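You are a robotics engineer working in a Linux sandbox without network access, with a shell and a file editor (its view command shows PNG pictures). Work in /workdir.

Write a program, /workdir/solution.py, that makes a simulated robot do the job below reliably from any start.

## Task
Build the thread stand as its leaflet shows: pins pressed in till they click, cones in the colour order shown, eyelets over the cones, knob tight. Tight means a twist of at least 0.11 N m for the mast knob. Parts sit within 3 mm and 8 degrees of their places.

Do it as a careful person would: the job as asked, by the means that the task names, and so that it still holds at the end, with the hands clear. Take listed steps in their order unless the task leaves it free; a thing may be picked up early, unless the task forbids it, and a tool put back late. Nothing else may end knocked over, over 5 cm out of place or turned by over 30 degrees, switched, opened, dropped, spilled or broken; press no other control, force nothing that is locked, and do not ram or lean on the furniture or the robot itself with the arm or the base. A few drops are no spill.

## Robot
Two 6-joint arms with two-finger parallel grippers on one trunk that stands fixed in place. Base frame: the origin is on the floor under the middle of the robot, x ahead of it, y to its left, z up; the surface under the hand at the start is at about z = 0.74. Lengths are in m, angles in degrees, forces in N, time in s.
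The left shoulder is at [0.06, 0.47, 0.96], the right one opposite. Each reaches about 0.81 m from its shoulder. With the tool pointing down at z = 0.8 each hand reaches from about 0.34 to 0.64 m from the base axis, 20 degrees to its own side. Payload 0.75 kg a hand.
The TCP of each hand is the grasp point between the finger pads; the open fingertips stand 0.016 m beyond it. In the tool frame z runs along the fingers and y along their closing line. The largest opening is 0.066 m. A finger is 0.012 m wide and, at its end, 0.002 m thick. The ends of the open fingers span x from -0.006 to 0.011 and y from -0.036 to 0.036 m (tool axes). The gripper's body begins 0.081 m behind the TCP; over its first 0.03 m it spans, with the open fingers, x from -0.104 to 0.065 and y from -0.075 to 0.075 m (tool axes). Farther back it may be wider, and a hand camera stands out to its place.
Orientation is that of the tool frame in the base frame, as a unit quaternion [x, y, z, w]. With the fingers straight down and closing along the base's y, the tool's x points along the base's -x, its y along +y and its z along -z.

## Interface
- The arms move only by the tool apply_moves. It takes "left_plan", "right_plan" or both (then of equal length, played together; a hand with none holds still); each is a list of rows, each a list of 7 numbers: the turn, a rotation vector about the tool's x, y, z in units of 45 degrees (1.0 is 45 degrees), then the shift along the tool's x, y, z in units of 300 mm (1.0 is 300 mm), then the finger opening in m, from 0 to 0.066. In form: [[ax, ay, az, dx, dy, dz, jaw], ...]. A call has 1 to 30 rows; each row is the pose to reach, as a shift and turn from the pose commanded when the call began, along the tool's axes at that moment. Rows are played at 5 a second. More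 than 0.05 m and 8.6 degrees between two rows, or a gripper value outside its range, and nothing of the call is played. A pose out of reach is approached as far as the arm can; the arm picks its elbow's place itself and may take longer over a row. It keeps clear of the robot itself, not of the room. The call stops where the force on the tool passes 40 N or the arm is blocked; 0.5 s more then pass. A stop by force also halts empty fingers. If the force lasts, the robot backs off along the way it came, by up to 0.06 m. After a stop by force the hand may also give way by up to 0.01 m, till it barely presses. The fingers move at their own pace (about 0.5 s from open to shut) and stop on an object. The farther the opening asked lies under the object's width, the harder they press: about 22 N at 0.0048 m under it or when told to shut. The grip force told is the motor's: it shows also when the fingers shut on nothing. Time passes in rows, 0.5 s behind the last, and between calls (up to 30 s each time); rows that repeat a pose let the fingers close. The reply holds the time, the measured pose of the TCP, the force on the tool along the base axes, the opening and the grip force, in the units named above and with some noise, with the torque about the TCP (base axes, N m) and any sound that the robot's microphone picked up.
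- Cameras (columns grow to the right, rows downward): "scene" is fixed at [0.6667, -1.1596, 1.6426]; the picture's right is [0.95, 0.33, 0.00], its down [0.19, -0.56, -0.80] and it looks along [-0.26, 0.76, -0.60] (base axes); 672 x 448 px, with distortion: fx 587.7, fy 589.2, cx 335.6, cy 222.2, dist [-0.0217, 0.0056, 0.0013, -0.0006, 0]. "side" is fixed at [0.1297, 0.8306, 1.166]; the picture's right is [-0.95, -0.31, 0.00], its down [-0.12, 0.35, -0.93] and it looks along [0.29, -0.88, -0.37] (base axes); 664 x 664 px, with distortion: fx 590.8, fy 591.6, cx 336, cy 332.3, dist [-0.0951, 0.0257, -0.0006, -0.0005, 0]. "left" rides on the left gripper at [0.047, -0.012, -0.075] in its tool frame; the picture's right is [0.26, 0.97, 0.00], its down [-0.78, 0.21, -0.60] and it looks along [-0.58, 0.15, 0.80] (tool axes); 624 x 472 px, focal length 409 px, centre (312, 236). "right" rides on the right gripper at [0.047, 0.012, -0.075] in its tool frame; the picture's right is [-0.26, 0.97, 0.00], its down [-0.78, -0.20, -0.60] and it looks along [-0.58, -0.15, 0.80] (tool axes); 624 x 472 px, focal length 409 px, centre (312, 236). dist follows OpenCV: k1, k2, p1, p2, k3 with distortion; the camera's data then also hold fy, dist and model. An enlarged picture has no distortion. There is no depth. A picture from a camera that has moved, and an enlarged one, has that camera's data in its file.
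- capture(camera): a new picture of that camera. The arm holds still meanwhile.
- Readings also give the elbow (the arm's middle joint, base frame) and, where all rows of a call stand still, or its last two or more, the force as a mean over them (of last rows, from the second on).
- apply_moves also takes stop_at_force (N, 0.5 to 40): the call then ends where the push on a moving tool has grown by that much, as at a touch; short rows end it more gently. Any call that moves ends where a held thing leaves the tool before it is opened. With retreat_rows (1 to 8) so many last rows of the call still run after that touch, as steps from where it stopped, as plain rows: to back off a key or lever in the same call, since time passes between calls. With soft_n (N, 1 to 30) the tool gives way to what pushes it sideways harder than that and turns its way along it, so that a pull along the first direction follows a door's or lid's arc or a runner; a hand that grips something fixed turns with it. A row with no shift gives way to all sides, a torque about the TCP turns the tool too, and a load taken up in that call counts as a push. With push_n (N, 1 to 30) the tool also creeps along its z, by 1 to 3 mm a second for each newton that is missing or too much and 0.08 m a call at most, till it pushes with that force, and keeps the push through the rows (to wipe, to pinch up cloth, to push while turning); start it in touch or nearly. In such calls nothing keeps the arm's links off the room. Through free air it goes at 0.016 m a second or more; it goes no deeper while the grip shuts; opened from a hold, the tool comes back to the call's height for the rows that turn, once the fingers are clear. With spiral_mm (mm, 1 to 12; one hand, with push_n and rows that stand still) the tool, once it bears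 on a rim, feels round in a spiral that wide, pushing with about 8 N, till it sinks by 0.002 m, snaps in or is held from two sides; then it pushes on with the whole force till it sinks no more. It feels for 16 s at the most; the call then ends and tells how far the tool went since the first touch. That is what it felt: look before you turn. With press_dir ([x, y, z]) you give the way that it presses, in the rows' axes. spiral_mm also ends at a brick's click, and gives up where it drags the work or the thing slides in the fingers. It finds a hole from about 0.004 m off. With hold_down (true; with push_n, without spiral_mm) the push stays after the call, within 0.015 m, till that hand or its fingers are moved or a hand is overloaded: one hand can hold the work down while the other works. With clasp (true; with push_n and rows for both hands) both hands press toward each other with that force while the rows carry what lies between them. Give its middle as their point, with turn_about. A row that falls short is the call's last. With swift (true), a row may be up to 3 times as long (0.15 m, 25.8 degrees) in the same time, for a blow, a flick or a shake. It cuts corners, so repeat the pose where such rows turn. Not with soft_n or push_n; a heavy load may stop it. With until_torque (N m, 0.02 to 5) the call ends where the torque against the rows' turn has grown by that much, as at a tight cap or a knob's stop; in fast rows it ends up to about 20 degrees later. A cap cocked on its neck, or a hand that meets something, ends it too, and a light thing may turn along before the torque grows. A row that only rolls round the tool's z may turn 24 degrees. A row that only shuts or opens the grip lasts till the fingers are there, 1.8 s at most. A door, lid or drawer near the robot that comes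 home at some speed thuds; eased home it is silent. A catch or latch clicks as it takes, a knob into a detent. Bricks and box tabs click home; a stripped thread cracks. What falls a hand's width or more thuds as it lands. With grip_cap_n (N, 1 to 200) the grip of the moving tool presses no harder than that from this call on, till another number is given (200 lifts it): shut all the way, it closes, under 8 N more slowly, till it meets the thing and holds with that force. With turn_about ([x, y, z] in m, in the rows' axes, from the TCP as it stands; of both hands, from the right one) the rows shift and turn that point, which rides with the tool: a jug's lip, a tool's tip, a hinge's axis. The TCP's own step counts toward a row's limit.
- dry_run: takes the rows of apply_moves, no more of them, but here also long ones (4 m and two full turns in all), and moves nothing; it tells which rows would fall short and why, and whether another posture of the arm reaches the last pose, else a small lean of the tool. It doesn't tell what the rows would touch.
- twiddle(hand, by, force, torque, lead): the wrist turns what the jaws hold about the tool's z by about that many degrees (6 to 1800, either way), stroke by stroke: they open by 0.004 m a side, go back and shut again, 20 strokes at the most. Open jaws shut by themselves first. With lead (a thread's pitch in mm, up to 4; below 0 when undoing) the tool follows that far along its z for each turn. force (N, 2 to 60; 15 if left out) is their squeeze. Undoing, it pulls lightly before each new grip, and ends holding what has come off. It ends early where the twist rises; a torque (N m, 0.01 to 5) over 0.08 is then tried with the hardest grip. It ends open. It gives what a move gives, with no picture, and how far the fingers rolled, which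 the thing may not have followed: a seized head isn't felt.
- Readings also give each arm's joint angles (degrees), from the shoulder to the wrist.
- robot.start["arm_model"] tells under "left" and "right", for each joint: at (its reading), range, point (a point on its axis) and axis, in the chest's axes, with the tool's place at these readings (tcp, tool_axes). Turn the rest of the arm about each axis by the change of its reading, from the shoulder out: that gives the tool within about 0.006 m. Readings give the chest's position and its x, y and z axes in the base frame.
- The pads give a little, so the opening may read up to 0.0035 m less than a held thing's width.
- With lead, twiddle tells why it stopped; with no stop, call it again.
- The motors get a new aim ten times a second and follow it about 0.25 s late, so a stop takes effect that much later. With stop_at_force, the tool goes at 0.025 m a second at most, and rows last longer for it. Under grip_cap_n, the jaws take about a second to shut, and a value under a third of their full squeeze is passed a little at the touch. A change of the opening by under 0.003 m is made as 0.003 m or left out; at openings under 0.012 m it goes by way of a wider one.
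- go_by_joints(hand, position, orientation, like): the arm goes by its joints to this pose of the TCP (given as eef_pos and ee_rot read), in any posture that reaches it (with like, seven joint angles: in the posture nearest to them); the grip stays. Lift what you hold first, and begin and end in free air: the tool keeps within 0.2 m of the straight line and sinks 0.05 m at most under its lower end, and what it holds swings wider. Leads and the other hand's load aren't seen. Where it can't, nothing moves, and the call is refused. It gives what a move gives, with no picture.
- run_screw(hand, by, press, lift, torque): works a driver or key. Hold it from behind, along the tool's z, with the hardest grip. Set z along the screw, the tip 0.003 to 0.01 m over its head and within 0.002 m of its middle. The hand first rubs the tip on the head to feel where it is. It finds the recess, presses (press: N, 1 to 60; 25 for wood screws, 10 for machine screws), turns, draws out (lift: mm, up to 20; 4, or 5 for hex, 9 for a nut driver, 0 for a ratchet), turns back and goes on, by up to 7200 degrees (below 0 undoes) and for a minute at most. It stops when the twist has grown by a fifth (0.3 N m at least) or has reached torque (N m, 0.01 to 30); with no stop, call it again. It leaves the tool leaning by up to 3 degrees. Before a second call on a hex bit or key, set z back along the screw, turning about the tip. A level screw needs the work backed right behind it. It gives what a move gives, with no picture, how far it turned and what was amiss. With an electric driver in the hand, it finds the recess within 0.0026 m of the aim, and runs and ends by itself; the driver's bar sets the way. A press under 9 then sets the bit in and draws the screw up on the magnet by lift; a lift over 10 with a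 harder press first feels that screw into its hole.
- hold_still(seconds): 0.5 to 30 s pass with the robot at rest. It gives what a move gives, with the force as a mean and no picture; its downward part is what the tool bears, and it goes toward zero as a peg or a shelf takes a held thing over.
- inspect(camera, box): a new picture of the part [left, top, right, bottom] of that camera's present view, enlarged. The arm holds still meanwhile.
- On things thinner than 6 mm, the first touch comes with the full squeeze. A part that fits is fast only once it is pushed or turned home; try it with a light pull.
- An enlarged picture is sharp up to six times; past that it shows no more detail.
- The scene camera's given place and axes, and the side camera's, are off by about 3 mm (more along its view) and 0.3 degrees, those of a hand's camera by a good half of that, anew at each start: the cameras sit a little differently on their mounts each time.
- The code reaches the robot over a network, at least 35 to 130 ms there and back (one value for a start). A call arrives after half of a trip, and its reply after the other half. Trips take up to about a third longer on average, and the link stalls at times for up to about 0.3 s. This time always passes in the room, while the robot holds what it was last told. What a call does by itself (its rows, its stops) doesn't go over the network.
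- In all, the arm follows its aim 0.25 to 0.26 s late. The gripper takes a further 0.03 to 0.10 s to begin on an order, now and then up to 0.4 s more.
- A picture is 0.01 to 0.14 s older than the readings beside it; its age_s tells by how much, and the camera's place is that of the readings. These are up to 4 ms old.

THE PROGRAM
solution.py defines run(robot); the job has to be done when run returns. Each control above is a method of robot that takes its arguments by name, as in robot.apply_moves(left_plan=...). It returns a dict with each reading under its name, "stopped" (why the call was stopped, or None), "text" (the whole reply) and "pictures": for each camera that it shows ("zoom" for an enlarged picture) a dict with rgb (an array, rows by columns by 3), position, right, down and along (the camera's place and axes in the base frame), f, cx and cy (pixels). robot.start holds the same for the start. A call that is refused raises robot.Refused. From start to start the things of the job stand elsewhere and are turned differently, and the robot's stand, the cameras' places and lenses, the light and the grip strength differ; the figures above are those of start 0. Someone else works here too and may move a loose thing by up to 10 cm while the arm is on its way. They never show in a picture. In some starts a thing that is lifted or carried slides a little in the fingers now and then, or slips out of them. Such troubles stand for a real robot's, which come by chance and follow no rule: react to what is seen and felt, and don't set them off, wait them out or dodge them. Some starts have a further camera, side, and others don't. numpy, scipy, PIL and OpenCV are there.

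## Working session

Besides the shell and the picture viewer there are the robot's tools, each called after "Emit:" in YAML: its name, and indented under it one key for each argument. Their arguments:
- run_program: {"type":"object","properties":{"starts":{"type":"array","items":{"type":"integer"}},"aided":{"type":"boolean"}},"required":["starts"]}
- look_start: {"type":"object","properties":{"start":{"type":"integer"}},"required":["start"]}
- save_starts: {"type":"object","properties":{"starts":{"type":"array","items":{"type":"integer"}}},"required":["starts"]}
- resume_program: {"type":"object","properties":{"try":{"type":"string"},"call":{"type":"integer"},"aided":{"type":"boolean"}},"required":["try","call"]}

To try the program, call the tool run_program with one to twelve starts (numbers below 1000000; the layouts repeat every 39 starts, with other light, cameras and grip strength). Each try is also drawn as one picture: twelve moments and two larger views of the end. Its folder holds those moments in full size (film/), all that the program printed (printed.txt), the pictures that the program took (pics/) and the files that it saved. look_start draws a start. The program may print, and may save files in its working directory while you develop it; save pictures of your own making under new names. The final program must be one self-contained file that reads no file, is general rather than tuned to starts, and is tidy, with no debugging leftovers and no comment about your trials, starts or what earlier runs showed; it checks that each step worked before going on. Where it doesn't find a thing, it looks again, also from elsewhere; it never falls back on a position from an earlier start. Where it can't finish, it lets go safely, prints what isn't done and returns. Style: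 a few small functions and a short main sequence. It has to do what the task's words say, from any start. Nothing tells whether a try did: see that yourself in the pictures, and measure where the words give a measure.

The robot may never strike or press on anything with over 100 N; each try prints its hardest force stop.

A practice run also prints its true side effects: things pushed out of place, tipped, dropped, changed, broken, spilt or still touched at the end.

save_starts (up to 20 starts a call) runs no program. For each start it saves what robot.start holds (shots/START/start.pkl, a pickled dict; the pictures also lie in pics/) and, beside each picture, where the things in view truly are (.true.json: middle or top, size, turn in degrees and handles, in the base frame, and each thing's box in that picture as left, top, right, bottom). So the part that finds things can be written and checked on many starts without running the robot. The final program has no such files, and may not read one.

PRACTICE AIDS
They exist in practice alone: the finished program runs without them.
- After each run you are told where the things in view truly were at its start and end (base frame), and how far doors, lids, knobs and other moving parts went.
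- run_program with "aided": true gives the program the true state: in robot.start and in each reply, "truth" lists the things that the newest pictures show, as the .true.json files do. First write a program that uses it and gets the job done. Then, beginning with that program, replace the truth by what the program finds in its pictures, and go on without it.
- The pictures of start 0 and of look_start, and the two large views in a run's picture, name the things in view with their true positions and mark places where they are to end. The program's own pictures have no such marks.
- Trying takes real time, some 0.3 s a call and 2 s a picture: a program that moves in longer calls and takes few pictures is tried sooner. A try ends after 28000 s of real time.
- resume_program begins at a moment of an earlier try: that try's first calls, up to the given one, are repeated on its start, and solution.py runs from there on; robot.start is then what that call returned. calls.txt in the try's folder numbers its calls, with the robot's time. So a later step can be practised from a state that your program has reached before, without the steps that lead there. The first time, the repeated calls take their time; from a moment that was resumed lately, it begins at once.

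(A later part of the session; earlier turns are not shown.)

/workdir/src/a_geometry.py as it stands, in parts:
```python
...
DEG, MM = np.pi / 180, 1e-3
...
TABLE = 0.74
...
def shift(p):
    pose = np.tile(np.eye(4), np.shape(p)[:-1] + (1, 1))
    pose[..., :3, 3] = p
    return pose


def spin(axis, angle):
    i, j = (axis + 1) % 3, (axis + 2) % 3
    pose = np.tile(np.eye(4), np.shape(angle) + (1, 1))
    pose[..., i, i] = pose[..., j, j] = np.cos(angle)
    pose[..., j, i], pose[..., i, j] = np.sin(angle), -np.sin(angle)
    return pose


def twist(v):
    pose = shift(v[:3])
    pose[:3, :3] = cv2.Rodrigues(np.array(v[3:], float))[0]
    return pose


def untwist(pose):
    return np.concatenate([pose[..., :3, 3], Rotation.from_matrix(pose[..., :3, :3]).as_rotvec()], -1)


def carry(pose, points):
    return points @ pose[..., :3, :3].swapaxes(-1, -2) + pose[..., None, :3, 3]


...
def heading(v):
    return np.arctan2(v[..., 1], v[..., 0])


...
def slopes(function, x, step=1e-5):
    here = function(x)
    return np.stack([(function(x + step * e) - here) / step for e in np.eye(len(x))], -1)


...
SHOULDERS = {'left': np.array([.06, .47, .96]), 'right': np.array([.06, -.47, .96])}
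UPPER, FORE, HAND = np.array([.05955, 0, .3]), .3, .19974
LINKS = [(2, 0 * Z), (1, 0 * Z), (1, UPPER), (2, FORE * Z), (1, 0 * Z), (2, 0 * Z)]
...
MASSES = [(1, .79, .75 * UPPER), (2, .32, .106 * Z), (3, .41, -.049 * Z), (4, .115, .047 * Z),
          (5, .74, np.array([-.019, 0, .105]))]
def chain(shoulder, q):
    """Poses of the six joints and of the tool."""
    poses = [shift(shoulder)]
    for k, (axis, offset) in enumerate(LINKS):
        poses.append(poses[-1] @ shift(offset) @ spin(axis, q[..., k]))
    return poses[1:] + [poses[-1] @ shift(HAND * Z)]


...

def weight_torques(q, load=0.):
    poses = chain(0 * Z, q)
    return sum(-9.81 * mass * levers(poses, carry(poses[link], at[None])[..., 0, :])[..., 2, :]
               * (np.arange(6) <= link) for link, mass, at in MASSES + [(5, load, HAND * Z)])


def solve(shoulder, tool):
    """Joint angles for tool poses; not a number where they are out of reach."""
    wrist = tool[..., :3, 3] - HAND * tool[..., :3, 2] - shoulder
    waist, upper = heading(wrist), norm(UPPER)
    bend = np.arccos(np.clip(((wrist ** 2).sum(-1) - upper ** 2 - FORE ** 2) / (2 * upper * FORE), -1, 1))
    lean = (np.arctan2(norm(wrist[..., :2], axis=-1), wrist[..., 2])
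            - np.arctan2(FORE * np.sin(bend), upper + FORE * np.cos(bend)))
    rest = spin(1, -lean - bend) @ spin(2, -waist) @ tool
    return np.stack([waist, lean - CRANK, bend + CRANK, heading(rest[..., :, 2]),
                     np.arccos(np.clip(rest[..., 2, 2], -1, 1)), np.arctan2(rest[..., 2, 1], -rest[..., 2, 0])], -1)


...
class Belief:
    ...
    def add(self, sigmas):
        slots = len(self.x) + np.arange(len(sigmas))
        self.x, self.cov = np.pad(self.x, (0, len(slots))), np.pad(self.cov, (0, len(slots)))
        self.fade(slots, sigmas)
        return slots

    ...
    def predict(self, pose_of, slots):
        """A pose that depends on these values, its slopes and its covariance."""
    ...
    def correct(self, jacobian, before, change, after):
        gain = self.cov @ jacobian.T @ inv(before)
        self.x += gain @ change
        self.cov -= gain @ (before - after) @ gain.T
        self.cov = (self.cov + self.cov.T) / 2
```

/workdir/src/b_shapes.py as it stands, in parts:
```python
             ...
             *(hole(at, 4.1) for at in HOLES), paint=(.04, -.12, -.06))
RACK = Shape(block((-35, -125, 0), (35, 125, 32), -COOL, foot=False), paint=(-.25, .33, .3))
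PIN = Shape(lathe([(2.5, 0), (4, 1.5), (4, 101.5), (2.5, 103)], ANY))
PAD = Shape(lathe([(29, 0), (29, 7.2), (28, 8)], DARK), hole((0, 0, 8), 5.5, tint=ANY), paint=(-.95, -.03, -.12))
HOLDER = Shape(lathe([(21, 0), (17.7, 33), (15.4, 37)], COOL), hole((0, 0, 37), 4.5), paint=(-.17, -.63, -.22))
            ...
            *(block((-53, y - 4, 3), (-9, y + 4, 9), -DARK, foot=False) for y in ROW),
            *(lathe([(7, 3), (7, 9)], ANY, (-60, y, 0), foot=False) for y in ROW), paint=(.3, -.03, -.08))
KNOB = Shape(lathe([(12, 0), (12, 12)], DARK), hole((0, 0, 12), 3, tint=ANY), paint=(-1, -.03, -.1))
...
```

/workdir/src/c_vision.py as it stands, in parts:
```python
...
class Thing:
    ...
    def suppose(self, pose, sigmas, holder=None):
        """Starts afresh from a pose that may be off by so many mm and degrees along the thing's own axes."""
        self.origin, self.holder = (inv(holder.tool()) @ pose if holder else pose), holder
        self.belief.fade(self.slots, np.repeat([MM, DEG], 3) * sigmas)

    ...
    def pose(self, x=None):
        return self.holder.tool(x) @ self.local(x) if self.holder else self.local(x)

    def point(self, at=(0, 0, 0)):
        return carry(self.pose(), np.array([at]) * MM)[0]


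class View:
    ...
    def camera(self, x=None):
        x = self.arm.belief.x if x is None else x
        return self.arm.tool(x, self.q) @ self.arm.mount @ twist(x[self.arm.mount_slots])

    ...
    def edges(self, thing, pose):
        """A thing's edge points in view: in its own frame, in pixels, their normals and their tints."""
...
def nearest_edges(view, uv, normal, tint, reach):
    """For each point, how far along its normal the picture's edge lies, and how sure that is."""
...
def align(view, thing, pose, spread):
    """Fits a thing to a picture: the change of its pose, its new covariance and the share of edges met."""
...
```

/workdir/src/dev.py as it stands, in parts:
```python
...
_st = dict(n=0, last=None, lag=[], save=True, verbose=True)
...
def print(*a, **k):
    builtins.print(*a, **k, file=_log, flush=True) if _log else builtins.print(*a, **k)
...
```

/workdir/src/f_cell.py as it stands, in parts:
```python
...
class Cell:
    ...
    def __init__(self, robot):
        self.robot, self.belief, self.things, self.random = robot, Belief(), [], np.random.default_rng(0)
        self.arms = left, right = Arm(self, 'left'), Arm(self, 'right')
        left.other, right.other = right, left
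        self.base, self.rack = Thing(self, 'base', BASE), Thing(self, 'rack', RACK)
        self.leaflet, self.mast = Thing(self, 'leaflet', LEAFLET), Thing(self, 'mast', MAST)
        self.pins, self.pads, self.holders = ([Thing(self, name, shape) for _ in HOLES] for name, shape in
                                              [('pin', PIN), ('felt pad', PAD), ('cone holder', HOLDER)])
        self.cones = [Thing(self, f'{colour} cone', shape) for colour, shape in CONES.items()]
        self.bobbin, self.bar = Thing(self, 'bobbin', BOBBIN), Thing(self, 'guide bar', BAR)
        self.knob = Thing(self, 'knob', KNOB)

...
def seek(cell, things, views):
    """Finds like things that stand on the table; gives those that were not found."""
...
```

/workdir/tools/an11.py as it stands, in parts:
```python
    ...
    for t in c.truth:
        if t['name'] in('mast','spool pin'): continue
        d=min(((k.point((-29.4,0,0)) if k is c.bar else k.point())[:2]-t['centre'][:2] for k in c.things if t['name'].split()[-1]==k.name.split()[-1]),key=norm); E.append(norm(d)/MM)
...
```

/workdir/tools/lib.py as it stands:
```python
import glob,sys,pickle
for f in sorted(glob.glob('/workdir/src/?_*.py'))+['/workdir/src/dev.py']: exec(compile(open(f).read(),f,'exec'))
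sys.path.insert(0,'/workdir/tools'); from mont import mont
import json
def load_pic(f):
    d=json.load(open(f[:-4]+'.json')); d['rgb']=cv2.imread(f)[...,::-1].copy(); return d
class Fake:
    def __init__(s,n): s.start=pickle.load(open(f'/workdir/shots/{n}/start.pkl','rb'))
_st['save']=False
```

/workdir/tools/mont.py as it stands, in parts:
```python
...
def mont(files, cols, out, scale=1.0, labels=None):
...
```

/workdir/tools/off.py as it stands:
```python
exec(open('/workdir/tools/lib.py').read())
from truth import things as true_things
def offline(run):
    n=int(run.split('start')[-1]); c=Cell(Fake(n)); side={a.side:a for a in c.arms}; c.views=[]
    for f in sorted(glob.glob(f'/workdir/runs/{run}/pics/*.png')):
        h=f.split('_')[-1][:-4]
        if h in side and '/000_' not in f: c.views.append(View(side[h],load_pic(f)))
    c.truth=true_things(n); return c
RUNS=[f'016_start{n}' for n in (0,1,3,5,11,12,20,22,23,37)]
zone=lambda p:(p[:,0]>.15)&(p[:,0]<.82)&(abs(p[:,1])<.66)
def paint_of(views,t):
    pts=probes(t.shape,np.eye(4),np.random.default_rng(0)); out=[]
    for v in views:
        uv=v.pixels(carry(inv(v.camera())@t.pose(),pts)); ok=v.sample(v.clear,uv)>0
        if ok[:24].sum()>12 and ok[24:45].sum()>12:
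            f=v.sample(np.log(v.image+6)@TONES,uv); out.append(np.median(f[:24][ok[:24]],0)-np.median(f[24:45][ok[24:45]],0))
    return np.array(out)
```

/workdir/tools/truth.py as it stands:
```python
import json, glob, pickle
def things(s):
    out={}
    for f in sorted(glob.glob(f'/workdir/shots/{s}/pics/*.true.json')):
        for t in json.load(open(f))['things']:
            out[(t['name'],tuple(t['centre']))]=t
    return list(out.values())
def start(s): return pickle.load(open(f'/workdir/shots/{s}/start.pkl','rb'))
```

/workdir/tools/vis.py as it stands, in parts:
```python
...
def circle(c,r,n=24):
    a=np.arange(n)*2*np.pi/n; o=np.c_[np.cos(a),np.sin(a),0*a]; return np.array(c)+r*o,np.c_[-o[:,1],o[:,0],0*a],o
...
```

```bash
cd /workdir && sed -i 's/paint=(-.25, .33, .3)/paint=(-.35, .23, .25)/; s/paint=(.3, -.03, -.08)/paint=(.26, -.02, -.065)/' src/b_shapes.py && cat >> tools/off.py <<'E'
def restore(run):
    c=offline(run); o,c.belief.x,c.belief.cov=pickle.load(open(f'/tmp/{run}.c','rb'))
    for t,p in zip(c.things,o): t.origin=p
    return c
def overlay(v,things):
    im=v.rgb[...,::-1].copy()
    for t in things:
        for p in v.edges(t,inv(v.camera())@t.pose())[1]: cv2.circle(im,(int(p[0]*16),int(p[1]*16)),10,(0,255,255),-1,cv2.LINE_AA,4)
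    return im
E
cat > tools/an12.py <<'E'
exec(open('/workdir/tools/off.py').read())
import cProfile,pstats
c=restore('016_start37'); c.cones[3].origin=shift(-Z)
pr=cProfile.Profile(); pr.enable(); seek(c,[c.cones[3]],c.views); pr.disable(); pstats.Stats(pr).sort_stats('cumtime').print_stats(14)
print([t['centre'] for t in c.truth if 'overlock' in t['name']])
print([ (np.sqrt(np.diag(c.belief.cov))[t.slots][:2]/MM).round(1) for t in c.pads])
mont([overlay(v,c.things) for v in c.views],4,'view/a.png',.62)
E
python tools/an12.py | cut -c1-170 | grep -v '^$'
```

```text
   sightings [[0.839, 0.737, -0.493, 0.695], [0.838, 0.741, 0.49, -2.59], [0.835, 0.396, -0.151, -2.831], [0.822, 0.381, 0.016, -1.199], [0.815, 0.384, -0.134, 1.628], [0
   fit 1 r cream cone share 0.09 n 154 w 2.4 d [ 4.4 -8.7  0. ] [0. 0. 0.] sd [0.59 0.7  0.27 0.07 0.06 3.  ] FAIL
   fit 2 l cream cone share 0.33 n 150 w 2.8 d [ 3.9 10.3 -0.2] [ 0.  -0.   0.1] sd [0.33 1.57 0.35 0.06 0.06 2.99] FAIL
   fit 3 l cream cone share 0.06 n 154 w 1.6 d [0.2 6.3 0. ] [-0.  -0.   0.1] sd [0.58 0.63 0.28 0.06 0.06 3.  ] FAIL
   fit 4 r cream cone share 0.43 n 150 w 2.9 d [10.3  4.7 -0.2] [ 0.  -0.   0.3] sd [1.3  0.67 0.38 0.06 0.07 2.97] FAIL
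   fit 5 l cream cone share 0.13 n 154 w 2.1 d [8.5 1.2 0. ] [-0.   0.  -0.1] sd [0.35 0.65 0.27 0.06 0.07 2.99] FAIL
   fit 6 r cream cone share 0.18 n 154 w 3.7 d [  4.3 -14.    0. ] [ 0. -0.  0.] sd [0.19 0.49 0.29 0.07 0.07 2.98] FAIL
   fit 7 r cream cone share 0.21 n 157 w 2.4 d [ 0.9 -9.4  0. ] [ 0.  -0.  -0.2] sd [0.43 0.34 0.29 0.06 0.08 2.99] FAIL
   fit 8 r cream cone share 0.17 n 76 w 1.4 d [-5.3 -1.4  0. ] [-0.  0.  0.] sd [1.36 0.83 0.28 0.06 0.07 3.  ] FAIL
   adopt cream cone [(-0.5, [737, -493]), (-0.5, [741, 490]), (-1.0, [396, -151])]
         2476659 function calls (2476563 primitive calls) in 4.504 seconds
   Ordered by: cumulative time
   List reduced from 274 to 14 due to restriction <14>
   ncalls  tottime  percall  cumtime  percall filename:lineno(function)
        1    0.000    0.000    4.504    4.504 /workdir/src/f_cell.py:43(seek)
        1    0.049    0.049    3.332    3.332 /workdir/src/c_vision.py:175(sightings)
      108    0.314    0.003    1.569    0.015 /workdir/src/c_vision.py:163(likeness)
      126    0.009    0.000    1.539    0.012 /workdir/src/f_cell.py:45(wanted)
      126    0.010    0.000    1.521    0.012 /workdir/src/f_cell.py:20(vacant)
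     2901    0.529    0.000    1.440    0.000 /workdir/src/b_shapes.py:78(distance)
    18527    1.146    0.000    1.146    0.000 {method 'reduce' of 'numpy.ufunc' objects}
        1    0.000    0.000    1.036    1.036 /workdir/src/f_cell.py:27(adopt)
      504    0.002    0.000    0.966    0.002 /workdir/src/c_vision.py:52(camera)
      504    0.001    0.000    0.951    0.002 /workdir/src/d_arm.py:58(tool)
      504    0.001    0.000    0.879    0.002 /workdir/src/d_arm.py:54(joints)
      504    0.003    0.000    0.878    0.002 /workdir/src/d_arm.py:50(error)
      504    0.003    0.000    0.875    0.002 /workdir/src/a_geometry.py:97(weight_torques)
        8    0.000    0.000    0.854    0.107 /workdir/src/c_vision.py:139(measure)
[[0.594, 0.376, 0.795], [0.461, 0.504, 0.795], [0.699, 0.422, 0.795], [0.51, 0.39, 0.795]]
[array([0.2, 0.2]), array([0.3, 0.2]), array([0.3, 0.2]), array([0.3, 0.3])]
```

View /workdir/view/a.png

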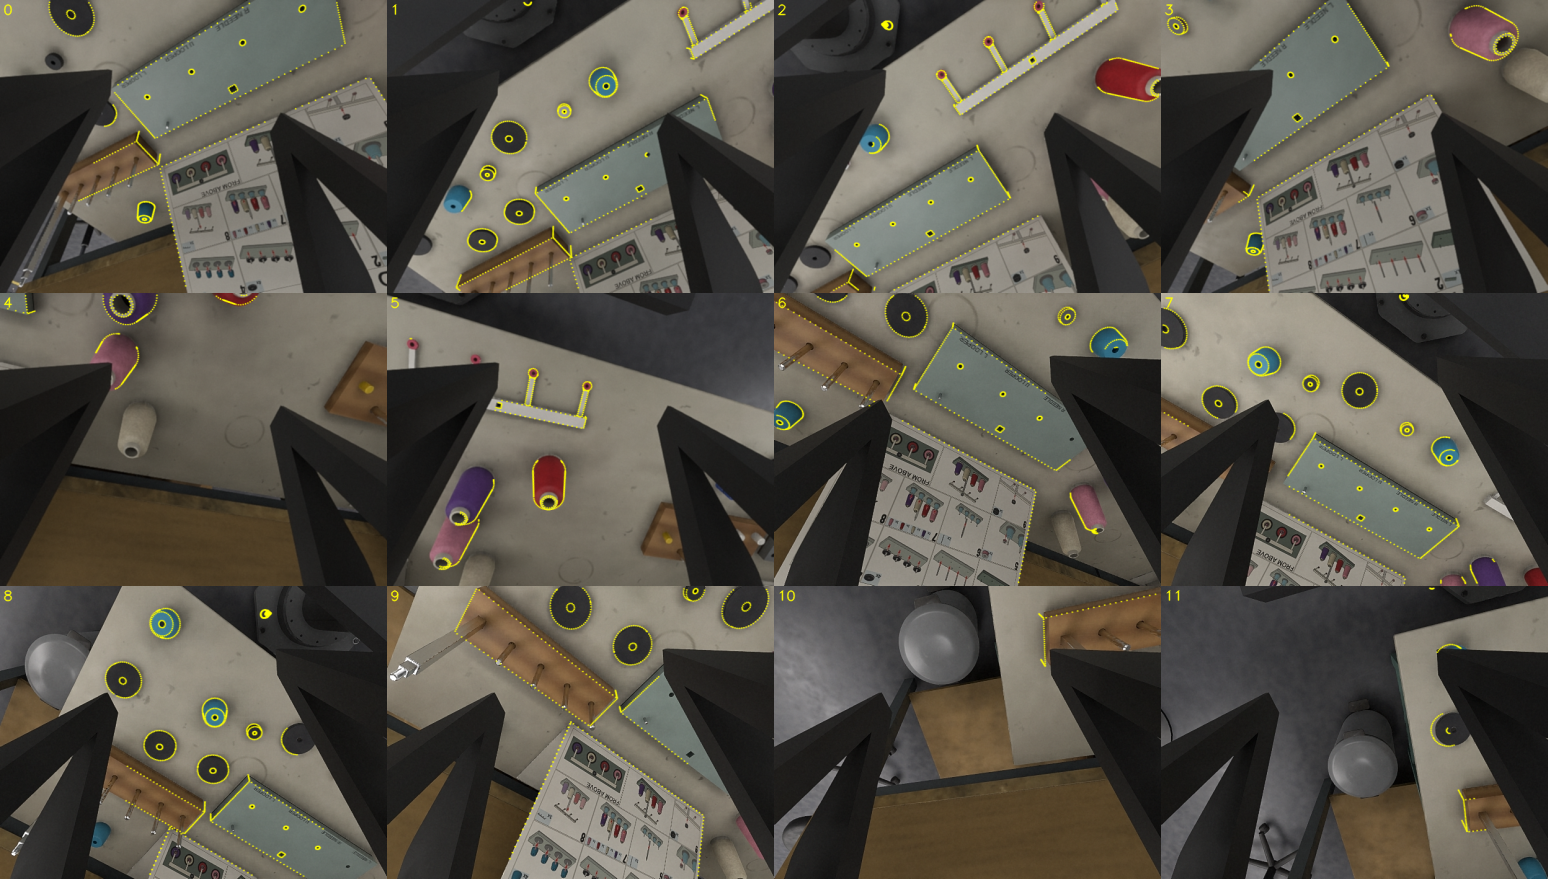

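```bash
cd /workdir && python - <<'E'
p='src/a_geometry.py'; s=open(p).read()
old=s[s.index('def weight_torques'):s.index('def solve')]
new='''def weight_torques(q, load=0.):
    poses, torques = chain(0 * Z, q), np.zeros(np.shape(q))
    for link, mass, at in MASSES + [(5, load, HAND * Z)]:
        centre = poses[link][..., :3, :3] @ at + poses[link][..., :3, 3]
        for k in range(1, link + 1):
            axis, lever = poses[k][..., :3, LINKS[k][0]], centre - poses[k][..., :3, 3]
            torques[..., k] += 9.81 * mass * (axis[..., 1] * lever[..., 0] - axis[..., 0] * lever[..., 1])
    return torques


'''
open(p,'w').write(s.replace(old,new))
open('/tmp/old_wt.py','w').write(old.replace('def weight_torques','def old_wt'))
E
cat > tools/an13.py <<'E'
exec(open('/workdir/tools/off.py').read()); exec(open('/tmp/old_wt.py').read())
q=np.random.uniform(-1,1,(3,6)); assert np.allclose(old_wt(q,.1),weight_torques(q,.1))
_st['verbose']=False
class FreeView(View):
    def camera(s,x=None):
        x=s.arm.belief.x if x is None else x; return s.C0@twist(x[s.own])
def meas(view,thing,least):
    slots=np.r_[view.own,thing.slots]; pose,J,sp=thing.belief.predict(lambda x:inv(view.camera(x))@thing.pose(x),slots)
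    ch,af,sh=align(view,thing,pose,sp)
    if sh>=least: thing.belief.correct(J,sp,ch,af)
    return sh
out=[]
for run in RUNS:
    c=restore(run); C0=[v.camera() for v in c.views]; good=[]; D=[]
    for t in c.truth:
        if t['name'] in('mast','spool pin','guide bar'): continue
        k=min((k for k in c.things if t['name'].split()[-1]==k.name.split()[-1]),key=lambda k:norm(k.point()[:2]-t['centre'][:2]))
        d=np.r_[t['centre'][:2],TABLE]-k.point()
        if norm(d)<.02: good.append((k,t)); D.append(d)
    D=np.mean(D,0)*(X+Y)
    P={k:k.pose() for k in(c.base,c.knob)}
    for k,t in good: k.suppose(shift([*t['centre'][:2],TABLE]),(.3,.3,.1,.01,.01,.01))
    for k in P: k.suppose(shift((P[k][:3,3]+D)*(X+Y)+TABLE*Z)@spin(2,heading(P[k][:,0])),(5,5,.1,.01,.01,1))
    for t in(c.rack,c.leaflet,c.bar): t.origin=shift(D)@t.origin
    for v,C in zip(c.views,C0): v.__class__=FreeView; v.C0=shift(D)@C; v.own=c.belief.add(np.repeat([4*MM,.6*DEG],3))
    for v in c.views:
        n=sum(meas(v,k,.65)>=.65 for k in[c.base]+[g[0] for g in good])
    for v in c.views: out.append(dict(run=run,side=v.arm.side,q=v.q,C=v.camera(),cov=c.belief.cov[np.ix_(v.own,v.own)],mount=v.arm.mount))
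    print(run,D,untwist(c.base.pose()),[round(np.sqrt(np.trace(c.belief.cov[np.ix_(v.own,v.own)][:3,:3]))/MM,1) for v in c.views])
pickle.dump(out,open('/tmp/poses.pkl','wb'))
E
time python tools/an13.py | sed 's/np.float64//g'
```

```text
016_start0 [-0.004 -0.004  0.   ] [ 0.392 -0.064  0.74  -0.    -0.     0.   ] [(1.1), (1.6), (1.0), (1.0), (2.8), (5.7), (1.7), (1.1), (1.4), (2.3), (4.3), (1.4)]
016_start1 [-0.001 -0.008  0.   ] [ 0.492  0.035  0.74  -0.    -0.    -0.001] [(1.4), (1.2), (1.1), (1.0), (2.6), (1.6), (0.9), (1.0), (1.0), (1.4), (6.9), (1.7)]
016_start3 [-0.003  0.001  0.   ] [ 0.492 -0.015  0.74  -0.    -0.     0.   ] [(1.1), (0.8), (1.0), (0.9), (6.9), (6.9), (1.2), (0.9), (1.0), (1.1), (4.2), (2.5)]
016_start5 [ 0.001 -0.     0.   ] [ 0.492 -0.014  0.74  -0.    -0.    -0.001] [(1.0), (1.0), (1.2), (0.7), (2.6), (6.0), (1.2), (1.0), (1.2), (0.9), (4.6), (2.5)]
016_start11 [-0.006 -0.001 -0.   ] [ 0.492  0.036  0.74  -0.    -0.    -0.001] [(0.7), (0.8), (0.9), (0.9), (2.9), (4.3), (0.8), (0.9), (0.9), (1.0), (4.9), (1.9)]
016_start12 [ 0.004 -0.     0.   ] [ 0.492  0.035  0.74   0.    -0.    -0.001] [(1.1), (0.8), (1.0), (1.1), (2.6), (2.5), (1.3), (0.8), (1.1), (1.2), (6.9), (2.7)]
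016_start20 [0.004 0.001 0.   ] [ 0.492 -0.014  0.74  -0.    -0.    -0.001] [(1.0), (1.1), (1.3), (0.9), (4.3), (6.9), (1.6), (1.0), (1.2), (2.5), (5.2), (2.2)]
016_start22 [ 0.001 -0.007  0.   ] [ 0.492 -0.015  0.74   0.    -0.    -0.001] [(1.0), (1.1), (1.5), (0.9), (3.2), (5.3), (1.8), (1.0), (1.3), (1.8), (3.9), (3.0)]
016_start23 [-0.002 -0.001  0.   ] [ 0.492  0.085  0.74   0.    -0.    -0.   ] [(1.0), (1.0), (1.1), (2.1), (2.8), (2.5), (1.7), (1.1), (0.9), (1.7), (6.9), (3.8)]
016_start37 [0.01  0.005 0.   ] [ 0.492  0.085  0.74   0.    -0.     0.   ] [(1.2), (1.1), (1.3), (1.0), (1.7), (1.6), (0.8), (0.9), (1.1), (1.9), (6.9), (5.4)]
real	0m18.241s
user	0m17.371s
sys	0m0.885s
```

```bash
cd /workdir && cat > tools/an14.py <<'E'
exec(open('/workdir/tools/lib.py').read())
from scipy.linalg import block_diag
from scipy.optimize import minimize
out=pickle.load(open('/tmp/poses.pkl','rb')); G={}
for o in out:
    if np.trace(o['cov'][:3,:3])<(3*MM)**2: G.setdefault((o['run'],o['side']),[]).append(o)
names=['off']*6+['flex%d'%k for k in range(6)]+['mountT']*3+['mountR']*3+['baseT']*3+['baseR']*3+['sin']*6+['cos']*6+['scale']*6
def cam(o,p):
    q=o['q']; return shift(SHOULDERS[o['side']])@twist(p[18:24])@chain(0*Z,q+p[:6]+p[6:12]*weight_torques(q)+p[24:30]*np.sin(q)+p[30:36]*np.cos(q)+p[36:42]*q)[-1]@o['mount']@twist(p[12:18])
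data=[]
for k,L in G.items():
    r=lambda p:np.concatenate([untwist(inv(o['C'])@cam(o,p)) for o in L]); p=np.zeros(42); S=np.r_[[1.5*DEG]*6,np.array([0,.1,.25,.3,.3,.3])*DEG,[1.2*MM]*3,[.2*DEG]*3,[1e-9]*24]
    R=block_diag(*[o['cov']+1e-7*np.eye(6) for o in L])
    for _ in range(3):
        J=slopes(r,p); y=J@p-r(p); p=S**2*(J.T@np.linalg.solve(J*S**2@J.T+R,y))
    data.append((J,y,block_diag(*[o['cov'] for o in L]),len(L))); print(k,len(L),(p[:12]/DEG).round(2),(p[12:15]/MM).round(1),(p[15:18]/DEG).round(2))
keys=sorted(set(names))+['drift','noiseT','noiseR']
unitof=lambda k:MM if k.endswith('T') else DEG
def nll(h,show=False):
    d=dict(zip(keys,np.exp(h))); S=np.array([d[n]*unitof(n) for n in names]); t=0
    for J,y,R,n in data:
        K=J*S**2@J.T+R+block_diag(*[J[6*i:6*i+6,:6]@J[6*i:6*i+6,:6].T*(d['drift']*DEG)**2+np.diag(np.repeat([d['noiseT']*MM,d['noiseR']*DEG],3)**2) for i in range(n)])
        t+=y@np.linalg.solve(K,y)+np.linalg.slogdet(K)[1]
    return t/2
h0=np.log([{'off':1.5,'mountT':1.2}.get(k,.1) for k in keys]); s=minimize(nll,h0,method='L-BFGS-B',bounds=[(-7,2)]*len(keys))
print(s.fun,dict(zip(keys,np.exp(s.x).round(3).tolist())))
cur=dict(off=1.5,flex1=.1,flex2=.25,flex3=.3,flex4=.3,flex5=.3,mountT=1.2,mountR=.2,drift=.04,noiseT=.1,noiseR=.02); print('current',nll(np.log([cur.get(k,1e-4) for k in keys])))
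E
time python tools/an14.py
```

```text
('016_start0', 'left') 5 [ 0.61  1.18 -0.22 -1.5   2.18 -1.02  0.   -0.07 -0.1   0.02  0.22  0.  ] [2.9 0.8 1.7] [-0.12 -0.1  -0.18]
('016_start0', 'right') 5 [ 1.09 -0.14  0.4  -1.7  -1.51  1.72  0.    0.02 -0.07  0.32 -0.57  0.  ] [ 0.6 -0.7 -1.3] [0.28 0.41 0.33]
('016_start1', 'left') 6 [ 0.19  1.08 -0.37  0.39  2.06  1.53  0.   -0.05 -0.05 -0.05  0.29 -0.01] [-1.2  3.2  3.7] [-0.09  0.1   0.14]
('016_start1', 'right') 5 [-0.33 -0.58  0.34  2.67 -2.16  1.51  0.    0.03  0.09  0.21 -0.43 -0.  ] [-1.7 -2.7 -3. ] [0.12 0.39 0.37]
('016_start3', 'left') 4 [-0.66  0.86  0.39  1.74 -0.13 -6.04  0.   -0.02 -0.07 -0.02 -0.08 -0.  ] [-1.6  1.7  2.4] [-0.07 -0.08 -0.14]
('016_start3', 'right') 5 [ 0.48  0.41  0.57 -1.25 -0.52 -3.33  0.    0.02 -0.09 -0.06 -0.61  0.  ] [1.5 4.  1.6] [ 0.05  0.07 -0.07]
('016_start5', 'left') 5 [-0.12 -0.02 -0.23 -0.17 -0.63  2.49  0.    0.    0.16  0.08  0.37 -0.  ] [-0.8 -1.  -0. ] [-0.08  0.11  0.16]
('016_start5', 'right') 5 [ 0.85  0.25 -0.51 -2.46 -0.06  1.26  0.    0.01  0.06 -0.01 -0.59 -0.  ] [-0.6 -0.1 -0.2] [0.23 0.05 0.08]
('016_start11', 'left') 5 [ 0.51 -0.23 -0.76 -1.55 -0.24 -0.21  0.   -0.02  0.14 -0.02  0.27 -0.  ] [ 0.5 -5.  -1.4] [-0.1   0.06  0.02]
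('016_start11', 'right') 5 [-0.87  0.06 -0.6   3.47 -0.61  0.83  0.   -0.06  0.26  0.26 -0.02  0.  ] [-2.5 -0.6 -1. ] [0.07 0.44 0.42]
('016_start12', 'left') 6 [-0.44  0.23  0.06  1.33 -0.22  1.87  0.   -0.02 -0.    0.2   0.32  0.  ] [-1.6  0.9  1.6] [-0.01  0.07  0.14]
('016_start12', 'right') 5 [-0.2   0.88 -1.73 -0.28  2.14  2.42  0.   -0.02  0.03 -0.06 -0.35 -0.01] [-1.  -0.2 -1.2] [ 0.01 -0.16 -0.04]
('016_start20', 'left') 4 [-0.26  0.95 -0.86  0.9   2.17  3.01  0.   -0.05  0.02  0.04  0.   -0.  ] [3.9 0.1 0.9] [-0.23 -0.13 -0.14]
('016_start20', 'right') 5 [ 0.69 -0.25  0.02 -2.4   0.27 -0.6   0.    0.11 -0.11  0.   -0.85 -0.  ] [5.3 2.3 0.1] [ 0.13 -0.11 -0.25]
('016_start22', 'left') 4 [-0.31  0.22 -0.66  1.31  1.75  1.68  0.   -0.01  0.13 -0.08  0.31 -0.  ] [3.9 2.4 2.2] [-0.26  0.11  0.01]
('016_start22', 'right') 5 [ 0.17  0.39  0.15 -0.57  1.1  -0.45  0.    0.01 -0.16 -0.05 -0.47  0.  ] [-0.9  2.  -1.1] [-0.17  0.    0.02]
('016_start23', 'left') 6 [-1.31  0.14 -0.26  3.08 -1.32 -2.59  0.   -0.03  0.23 -0.03  0.15  0.  ] [-0.5  0.7 -1. ] [0.02 0.13 0.05]
('016_start23', 'right') 4 [-0.65  0.84 -0.73  2.09  1.13  0.88  0.   -0.02 -0.03 -0.   -0.66  0.  ] [-0.5  1.1 -0.5] [0.04 0.07 0.08]
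('016_start37', 'left') 6 [-0.39  1.29 -0.35  1.21  1.51 -2.37  0.   -0.06 -0.12  0.03 -0.11 -0.  ] [-0.5 -1.6  0.9] [-0.28  0.18  0.1 ]
('016_start37', 'right') 4 [ 0.21  0.73 -0.48 -0.97  1.75 -1.03  0.   -0.   -0.03 -0.19 -0.21 -0.  ] [-1.6  4.3  1.8] [0.01 0.04 0.06]
-3083.2374954149195 {'baseR': 0.274, 'baseT': 4.445, 'cos': 0.001, 'flex0': 0.1, 'flex1': 0.001, 'flex2': 0.001, 'flex3': 0.037, 'flex4': 0.243, 'flex5': 0.1, 'mountR': 0.162, 'mountT': 1.891, 'off': 1.347, 'scale': 0.001, 'sin': 0.094, 'drift': 0.001, 'noiseT': 0.508, 'noiseR': 0.045}
current -2410.111717912033
real	0m8.602s
user	0m12.584s
sys	0m0.060s
```

```bash
cd /workdir && cat >> tools/an14.py <<'E'
d=dict(zip(keys,np.exp(s.x))); S=np.array([d[n]*unitof(n) for n in names]); print()
for (k,L),(J,y,R,n) in sorted(zip(G.items(),data),key=lambda a:a[0][0][1]):
    K=J*S**2@J.T+R+np.diag(np.tile(np.repeat([d['noiseT']*MM,d['noiseR']*DEG],3)**2,n)); p=S**2*(J.T@np.linalg.solve(K,y))
    print(k[0][-2:],k[1],'flex4',(p[10]/DEG).round(2),'mount',(p[12:15]/MM).round(1),(p[15:18]/DEG).round(2),'base',(p[18:21]/MM).round(1),(p[21:24]/DEG).round(2))
E
python tools/an14.py | tail -20; python - <<'E'
import pickle
for n in (0,1,3,5,37):
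    S=pickle.load(open(f'/workdir/shots/{n}/start.pkl','rb')); print(S['chest position'],S['chest axes'],{k:v for k,v in S['pictures']['left'].items() if k not in('rgb','position','right','down','along')}, S['arm_model']['left']['joints'][0] if 'joints' in S['arm_model']['left'] else list(S['arm_model']['left']))
E
```

```text
t0 left flex4 0.04 mount [-1.4 -1.  -1. ] [0.01 0.06 0.03] base [ 8.9  1.  -4.7] [-0.31  0.29  0.01]
t1 left flex4 0.2 mount [-2.5  1.1  0.7] [-0.09  0.01  0.05] base [10.2  0.1 -4.1] [-0.13  0.31 -0.01]
t3 left flex4 -0.05 mount [-0.7  0.7  2. ] [ 0.06 -0.05 -0.14] base [ 2.  -3.4 -4.2] [ 0.08 -0.02 -0.02]
t5 left flex4 0.16 mount [-1.8 -1.3 -0.6] [0.05 0.13 0.16] base [ 1.9 -0.5 -5.1] [-0.21 -0.03 -0.01]
11 left flex4 -0.0 mount [-2.3 -3.1 -2.5] [-0.07  0.18  0.15] base [ 1.   2.7 -5.1] [-0.19  0.33  0.01]
12 left flex4 0.14 mount [-2.5  0.3  0.1] [0.01 0.05 0.08] base [ 4.9  0.  -4. ] [-0.14  0.1  -0.03]
20 left flex4 -0.1 mount [ 0.9  0.7 -0.7] [-0.08  0.04  0.07] base [ 4.8  1.4 -5.5] [-0.18  0.35 -0.02]
22 left flex4 0.21 mount [0.7 0.5 0.6] [-0.07  0.09  0.09] base [ 6.6  0.6 -3.7] [-0.01  0.09 -0.02]
23 left flex4 -0.09 mount [ 0.5  0.2 -0.6] [-0.16  0.17  0.08] base [-0.8 -2.1 -3.1] [ 0.12  0.51 -0.05]
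37 left flex4 -0.15 mount [-2.  -3.3 -1.8] [-0.24  0.24  0.14] base [ 8.1  1.2 -1. ] [-0.18  0.42 -0.03]
t0 right flex4 -0.07 mount [-0.3  1.6  0.8] [0.04 0.1  0.09] base [-7.3  1.7  1.5] [-0.26  0.37  0.02]
t1 right flex4 -0.13 mount [-0.6 -0.6  0.7] [-0.08  0.09  0.09] base [-9.6 -2.2  4.1] [ 0.09  0.18 -0.03]
t3 right flex4 -0.07 mount [-1.   3.   2.1] [-0.07  0.01 -0.05] base [-1.7  3.1  4.3] [-0.19  0.05  0.01]
t5 right flex4 -0.15 mount [-2.3 -1.   0.7] [ 0.06 -0.02  0.02] base [-2.5  1.9  4.8] [-0.06  0.08  0.03]
11 right flex4 -0.01 mount [-0.4  0.   1.2] [-0.04  0.04  0.05] base [-4.3 -0.8  2.4] [ 0.28  0.67 -0.04]
12 right flex4 -0.2 mount [-0.3 -1.2 -1.3] [-0.01 -0.12 -0.04] base [ 1.4 -0.8  4.8] [0.03 0.1  0.  ]
20 right flex4 0.0 mount [ 1.  -0.3 -0.1] [-0.01  0.09  0.04] base [0.1 3.7 5.5] [-0.33 -0.36  0.03]
22 right flex4 -0.19 mount [-0.4  1.6 -1.2] [-0.13 -0.03 -0.03] base [ 0.8 -1.6  5.6] [0.14 0.02 0.02]
23 right flex4 -0.26 mount [-0.3 -0.4 -0.3] [ 0.02 -0.1  -0.05] base [1.6 1.1 5.4] [ 0.13  0.24 -0.02]
37 right flex4 0.06 mount [-0.4  1.   0.4] [0.05 0.11 0.07] base [5.6 1.2 4. ] [-0.15 -0.15  0.01]
[-0.0, 0.0001, 0.9599] [[1.0, 0.0, 0.0], [0.0, 1.0, 0.0], [0.0, 0.0, 1.0]] {'f': 408.7, 'cx': 312.0, 'cy': 236.0, 'age_s': 0.044} ['at', 'range', 'point', 'axis', 'slides', 'tcp', 'tool_axes']
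[-0.0001, -0.0, 0.9601] [[1.0, 0.0, 0.0], [0.0, 1.0, 0.0], [0.0, 0.0, 1.0]] {'f': 408.7, 'cx': 312.0, 'cy': 236.0, 'age_s': 0.052} ['at', 'range', 'point', 'axis', 'slides', 'tcp', 'tool_axes']
[-0.0001, 0.0001, 0.96] [[1.0, 0.0, 0.0], [0.0, 1.0, 0.0], [0.0, 0.0, 1.0]] {'f': 408.7, 'cx': 312.0, 'cy': 236.0, 'age_s': 0.082} ['at', 'range', 'point', 'axis', 'slides', 'tcp', 'tool_axes']
[0.0, 0.0002, 0.96] [[1.0, 0.0, 0.0], [0.0, 1.0, 0.0], [0.0, 0.0, 1.0]] {'f': 408.7, 'cx': 312.0, 'cy': 236.0, 'age_s': 0.095} ['at', 'range', 'point', 'axis', 'slides', 'tcp', 'tool_axes']
[0.0002, 0.0001, 0.9599] [[1.0, 0.0, 0.0], [0.0, 1.0, 0.0], [0.0, 0.0, 1.0]] {'f': 408.7, 'cx': 312.0, 'cy': 236.0, 'age_s': 0.038} ['at', 'range', 'point', 'axis', 'slides', 'tcp', 'tool_axes']
```

```bash
cd /workdir && cat > tools/an15.py <<'E'
src=open('/workdir/tools/an13.py').read(); src=src[:src.index("    for v in c.views: out.append")]
src+='''
    for v in c.views:
        P,U,N=[],[],[]
        if np.trace(c.belief.cov[np.ix_(v.own,v.own)][:3,:3])>(2*MM)**2: continue
        for k in [c.base]+[g[0] for g in good if g[0].shape in(PAD,HOLDER)]:
            place,uv,n,t=v.edges(k,inv(v.camera())@k.pose())
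            if len(uv)<12: continue
            m,w=nearest_edges(v,uv,n,t,3); ok=(w>.6)&(abs(m)<2); P.append(carry(k.pose(),place)[ok]); U.append((uv+n*m[:,None])[ok]); N.append(n[ok])
        out.append(dict(run=run,side=v.arm.side,q=v.q,C=v.camera(),mount=v.arm.mount,P=np.concatenate(P),U=np.concatenate(U),N=np.concatenate(N)))
pickle.dump(out,open('/tmp/obs.pkl','wb'))
'''
exec(src)
E
python tools/an15.py; cat > tools/an16.py <<'E'
exec(open('/workdir/tools/lib.py').read())
out=pickle.load(open('/tmp/obs.pkl','rb')); G={}
for o in out: G.setdefault((o['side'],o['run']),[]).append(o)
def proj(o,C,k):
    Q=carry(inv(C),o['P']); n=Q[:,:2]/Q[:,2:]; n=n*(1+k[3]*(n**2).sum(1,keepdims=True)); return ((n*408.7*(1+k[0])+[311.5+k[1],235.5+k[2]]-o['U'])*o['N']).sum(1)
for key,L in sorted(G.items()):
    r=lambda p:np.concatenate([proj(o,o['C']@twist(p[4+6*i:10+6*i]),p[:4]) for i,o in enumerate(L)]); p=np.zeros(4+6*len(L)); r0=r(p).std()
    for _ in range(4): J=slopes(r,p); p-=np.linalg.lstsq(J,r(p),rcond=None)[0]
    print(key,len(L),'f%',(p[0]*100).round(2),p[1:4],'rms',r0.round(2),r(p).std().round(2))
E
python tools/an16.py
```

```text
Traceback (most recent call last):
  File "/workdir/tools/an15.py", line 13, in <module>
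    exec(src)
    ~~~~^^^^^
  File "<string>", line 36, in <module>
ValueError: need at least one array to concatenate
Traceback (most recent call last):
  File "/workdir/tools/an16.py", line 2, in <module>
    out=pickle.load(open('/tmp/obs.pkl','rb')); G={}
                    ~~~~^^^^^^^^^^^^^^^^^^^^^
FileNotFoundError: [Errno 2] No such file or directory: '/tmp/obs.pkl'
```

```bash
cd /workdir && sed -i "s/^        out.append(dict(run=run,side=v.arm.side,q=v.q,C=v.camera(),mount=v.arm.mount,P=/        if P: out.append(dict(run=run,side=v.arm.side,q=v.q,C=v.camera(),mount=v.arm.mount,P=/" tools/an15.py && python tools/an15.py && python tools/an16.py
```

```text
('left', '016_start0') 4 f% -1.79 [-2.793 -1.593  0.013] rms 0.41 0.35
('left', '016_start1') 4 f% 1.34 [-1.582  4.476  0.002] rms 0.44 0.39
('left', '016_start11') 4 f% 0.7 [-1.537  4.477 -0.005] rms 0.4 0.38
('left', '016_start12') 4 f% 1.98 [-0.923  7.617 -0.003] rms 0.4 0.37
('left', '016_start20') 4 f% 3.9 [-0.826 14.663 -0.009] rms 0.42 0.4
('left', '016_start22') 4 f% 5.3 [-2.969 19.05  -0.002] rms 0.38 0.33
('left', '016_start23') 3 f% 2.85 [-1.325 13.763 -0.001] rms 0.54 0.48
('left', '016_start3') 4 f% 0.61 [-0.915 -2.301  0.005] rms 0.37 0.34
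('left', '016_start37') 5 f% 2.36 [-0.741  7.582  0.001] rms 0.5 248.97
('left', '016_start5') 4 f% 3.4 [-2.494 10.814 -0.005] rms 0.45 0.4
('right', '016_start0') 4 f% 1.46 [-0.145  4.028 -0.001] rms 0.41 0.39
('right', '016_start1') 5 f% 1.07 [ 0.258  3.32  -0.002] rms 0.45 0.43
('right', '016_start11') 5 f% 0.75 [ 0.061  2.731 -0.004] rms 0.46 0.45
('right', '016_start12') 4 f% 0.4 [-1.73   1.301 -0.001] rms 0.4 0.38
('right', '016_start20') 3 f% 0.52 [-1.244  0.775 -0.001] rms 0.46 0.43
('right', '016_start22') 4 f% 0.07 [-1.735 -1.043 -0.   ] rms 0.49 0.43
('right', '016_start23') 4 f% 1.1 [-1.309  3.508  0.002] rms 0.44 0.42
('right', '016_start3') 4 f% 0.43 [-1.045  0.148 -0.002] rms 0.42 0.41
('right', '016_start37') 4 f% 0.32 [-0.145  0.92   0.002] rms 0.43 0.42
('right', '016_start5') 4 f% 0.56 [-1.559 -0.624  0.001] rms 0.44 0.41
```

```bash
cd /workdir && cat > tools/an17.py <<'E'
exec(open('/workdir/tools/lib.py').read())
out=pickle.load(open(sys.argv[1],'rb')); G={}
for o in out: G.setdefault((o['side'],o['run']),[]).append(o); o['tau']=weight_torques(o['q'])
groups=dict(off=[1.5*DEG]*6,mount=[1.2*MM]*3+[.2*DEG]*3,flex=[.3*DEG]*6,f=[.02],c=[3,3],baseT=[5*MM]*3,baseR=[.5*DEG]*3,links=[5*MM]*6,k1=[.02])
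idx={}; n=0
for k,v in groups.items(): idx[k]=np.arange(n,n+len(v)); n+=len(v)
S=np.concatenate(list(groups.values()))
def res(o,p):
    g=lambda k:p[idx[k]]; q=o['q']+g('off')+g('flex')*o['tau']; ps=chain(0*Z,q); T=ps[-1].copy(); l=g('links'); T[:3,3]+=ps[1][:3,:3]@l[:3]+ps[2][:3,:3]@l[3:]
    C=shift(SHOULDERS[o['side']]+g('baseT'))@twist(np.r_[0,0,0,g('baseR')])@T@o['mount']@twist(g('mount'))
    Q=carry(inv(C),o['P']); m=Q[:,:2]/Q[:,2:]; m=m*(1+g('k1')*(m**2).sum(1,keepdims=True)); return ((m*408.7*(1+g('f'))+[311.5,235.5]+g('c')-o['U'])*o['N']).sum(1)
lin={}
for key,L in sorted(G.items()):
    r=lambda p:np.concatenate([res(o,p) for o in L]); p=np.zeros(n)
    for _ in range(4):
        J=slopes(r,p); y=J@p-r(p); p=np.linalg.solve(J.T@J+np.diag(1/S**2),J.T@y)
    lin[key]=J,y
for extra in ['','flex','f','c','f c','baseT','baseR','baseT baseR','links','flex f','flex baseT','flex f c baseT baseR links k1']:
    use=np.concatenate([idx[k] for k in ['off','mount']+extra.split()]); R={};P={}
    for key,(J,y) in lin.items():
        A=J[:,use]; p=np.linalg.solve(A.T@A+np.diag(1/S[use]**2),A.T@y); R.setdefault(key[0],[]).append((y-A@p).std()); P.setdefault(key[0],[]).append((p/S[use])[12:])
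    print(f'{extra:14}',{k:np.mean(v).round(3).item() for k,v in R.items()})
    if extra:
        for k,v in P.items(): print('       ',k,np.mean(v,0).round(2),'sd',np.std(v,0).round(2))
E
python tools/an17.py /tmp/obs.pkl
```

```text
               {'left': 0.461, 'right': 0.733}
flex           {'left': 0.449, 'right': 0.638}
        left [ 0.   -0.07  0.22  0.06  0.02  0.  ] sd [0.   0.07 0.57 0.86 0.92 0.01]
        right [ 0.   -0.01 -0.13  1.67 -1.8   0.05] sd [0.   0.32 2.22 3.36 2.92 0.09]
f              {'left': 0.462, 'right': 0.731}
        left [0.11] sd [0.21]
        right [0.01] sd [0.31]
c              {'left': 0.458, 'right': 0.706}
        left [-0.29  0.12] sd [0.2  0.24]
        right [-0.6  -0.26] sd [0.92 0.87]
f c            {'left': 0.457, 'right': 0.701}
        left [ 0.15 -0.23  0.23] sd [0.27 0.23 0.35]
        right [-0.   -0.65 -0.23] sd [0.52 0.91 1.32]
baseT          {'left': 0.434, 'right': 0.463}
        left [ 0.59 -0.35 -0.68] sd [0.73 0.32 0.51]
        right [-0.25  0.17  1.13] sd [1.   0.29 0.62]
baseR          {'left': 0.441, 'right': 0.535}
        left [-0.25  0.31 -0.06] sd [0.87 0.78 0.1 ]
        right [-0.06  0.75  0.01] sd [0.78 2.06 0.13]
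baseT baseR    {'left': 0.425, 'right': 0.439}
        left [ 0.55 -0.18 -0.54 -0.04  0.45 -0.06] sd [0.75 0.34 0.44 0.42 0.43 0.1 ]
        right [-0.07  0.15  1.17 -0.15  0.34 -0.  ] sd [0.87 0.31 0.51 0.35 0.71 0.13]
links          {'left': 0.446, 'right': 0.628}
        left [ 0.04 -0.06 -0.14  0.1  -0.06  0.27] sd [0.17 0.16 0.21 1.07 0.16 0.21]
        right [-0.23 -0.08  0.47 -0.98 -0.08 -0.18] sd [0.67 0.53 0.43 1.28 0.53 0.66]
flex f         {'left': 0.447, 'right': 0.637}
        left [ 0.   -0.06  0.36  0.17  0.17  0.    0.14] sd [0.   0.09 0.56 0.9  0.82 0.01 0.21]
        right [ 0.   -0.02 -0.26  1.57 -1.83  0.05 -0.15] sd [0.   0.35 2.19 3.42 3.   0.09 0.38]
flex baseT     {'left': 0.43, 'right': 0.45}
        left [ 0.   -0.02  0.2  -0.05  0.04  0.    0.57 -0.26 -0.6 ] sd [0.   0.08 0.43 0.62 0.54 0.   0.75 0.32 0.42]
        right [ 0.   -0.02  0.05 -0.36 -0.43 -0.   -0.2   0.23  0.89] sd [0.   0.21 0.76 0.87 0.61 0.02 1.05 0.4  0.71]
flex f c baseT baseR links k1 {'left': 0.407, 'right': 0.427}
        left [ 0.   -0.09  0.04 -0.01  0.14 -0.    0.19 -0.43  0.62  0.45 -0.37 -0.16 -0.28  0.18 -0.06  0.16  0.   -0.4  -0.1   0.   -0.08 -0.01] sd [0.   0.1  0.25 0.5  0.27 0.   0.23 0.13 0.39 0.71 0.28 0.36 0.37 0.58 0.1  0.25 0.08 0.24 0.39 0.08 0.31 0.15]
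        right [ 0.    0.07  0.13 -0.17 -0.1  -0.    0.12 -0.18  0.09  0.07 -0.03  0.23 -0.14  0.43 -0.    0.02  0.14  0.31 -0.19  0.14 -0.05 -0.04] sd [0.   0.14 0.37 0.66 0.52 0.01 0.24 0.18 0.45 0.9  0.39 0.27 0.3  0.71 0.14 0.37 0.17 0.18 0.37 0.17 0.41 0.09]
```

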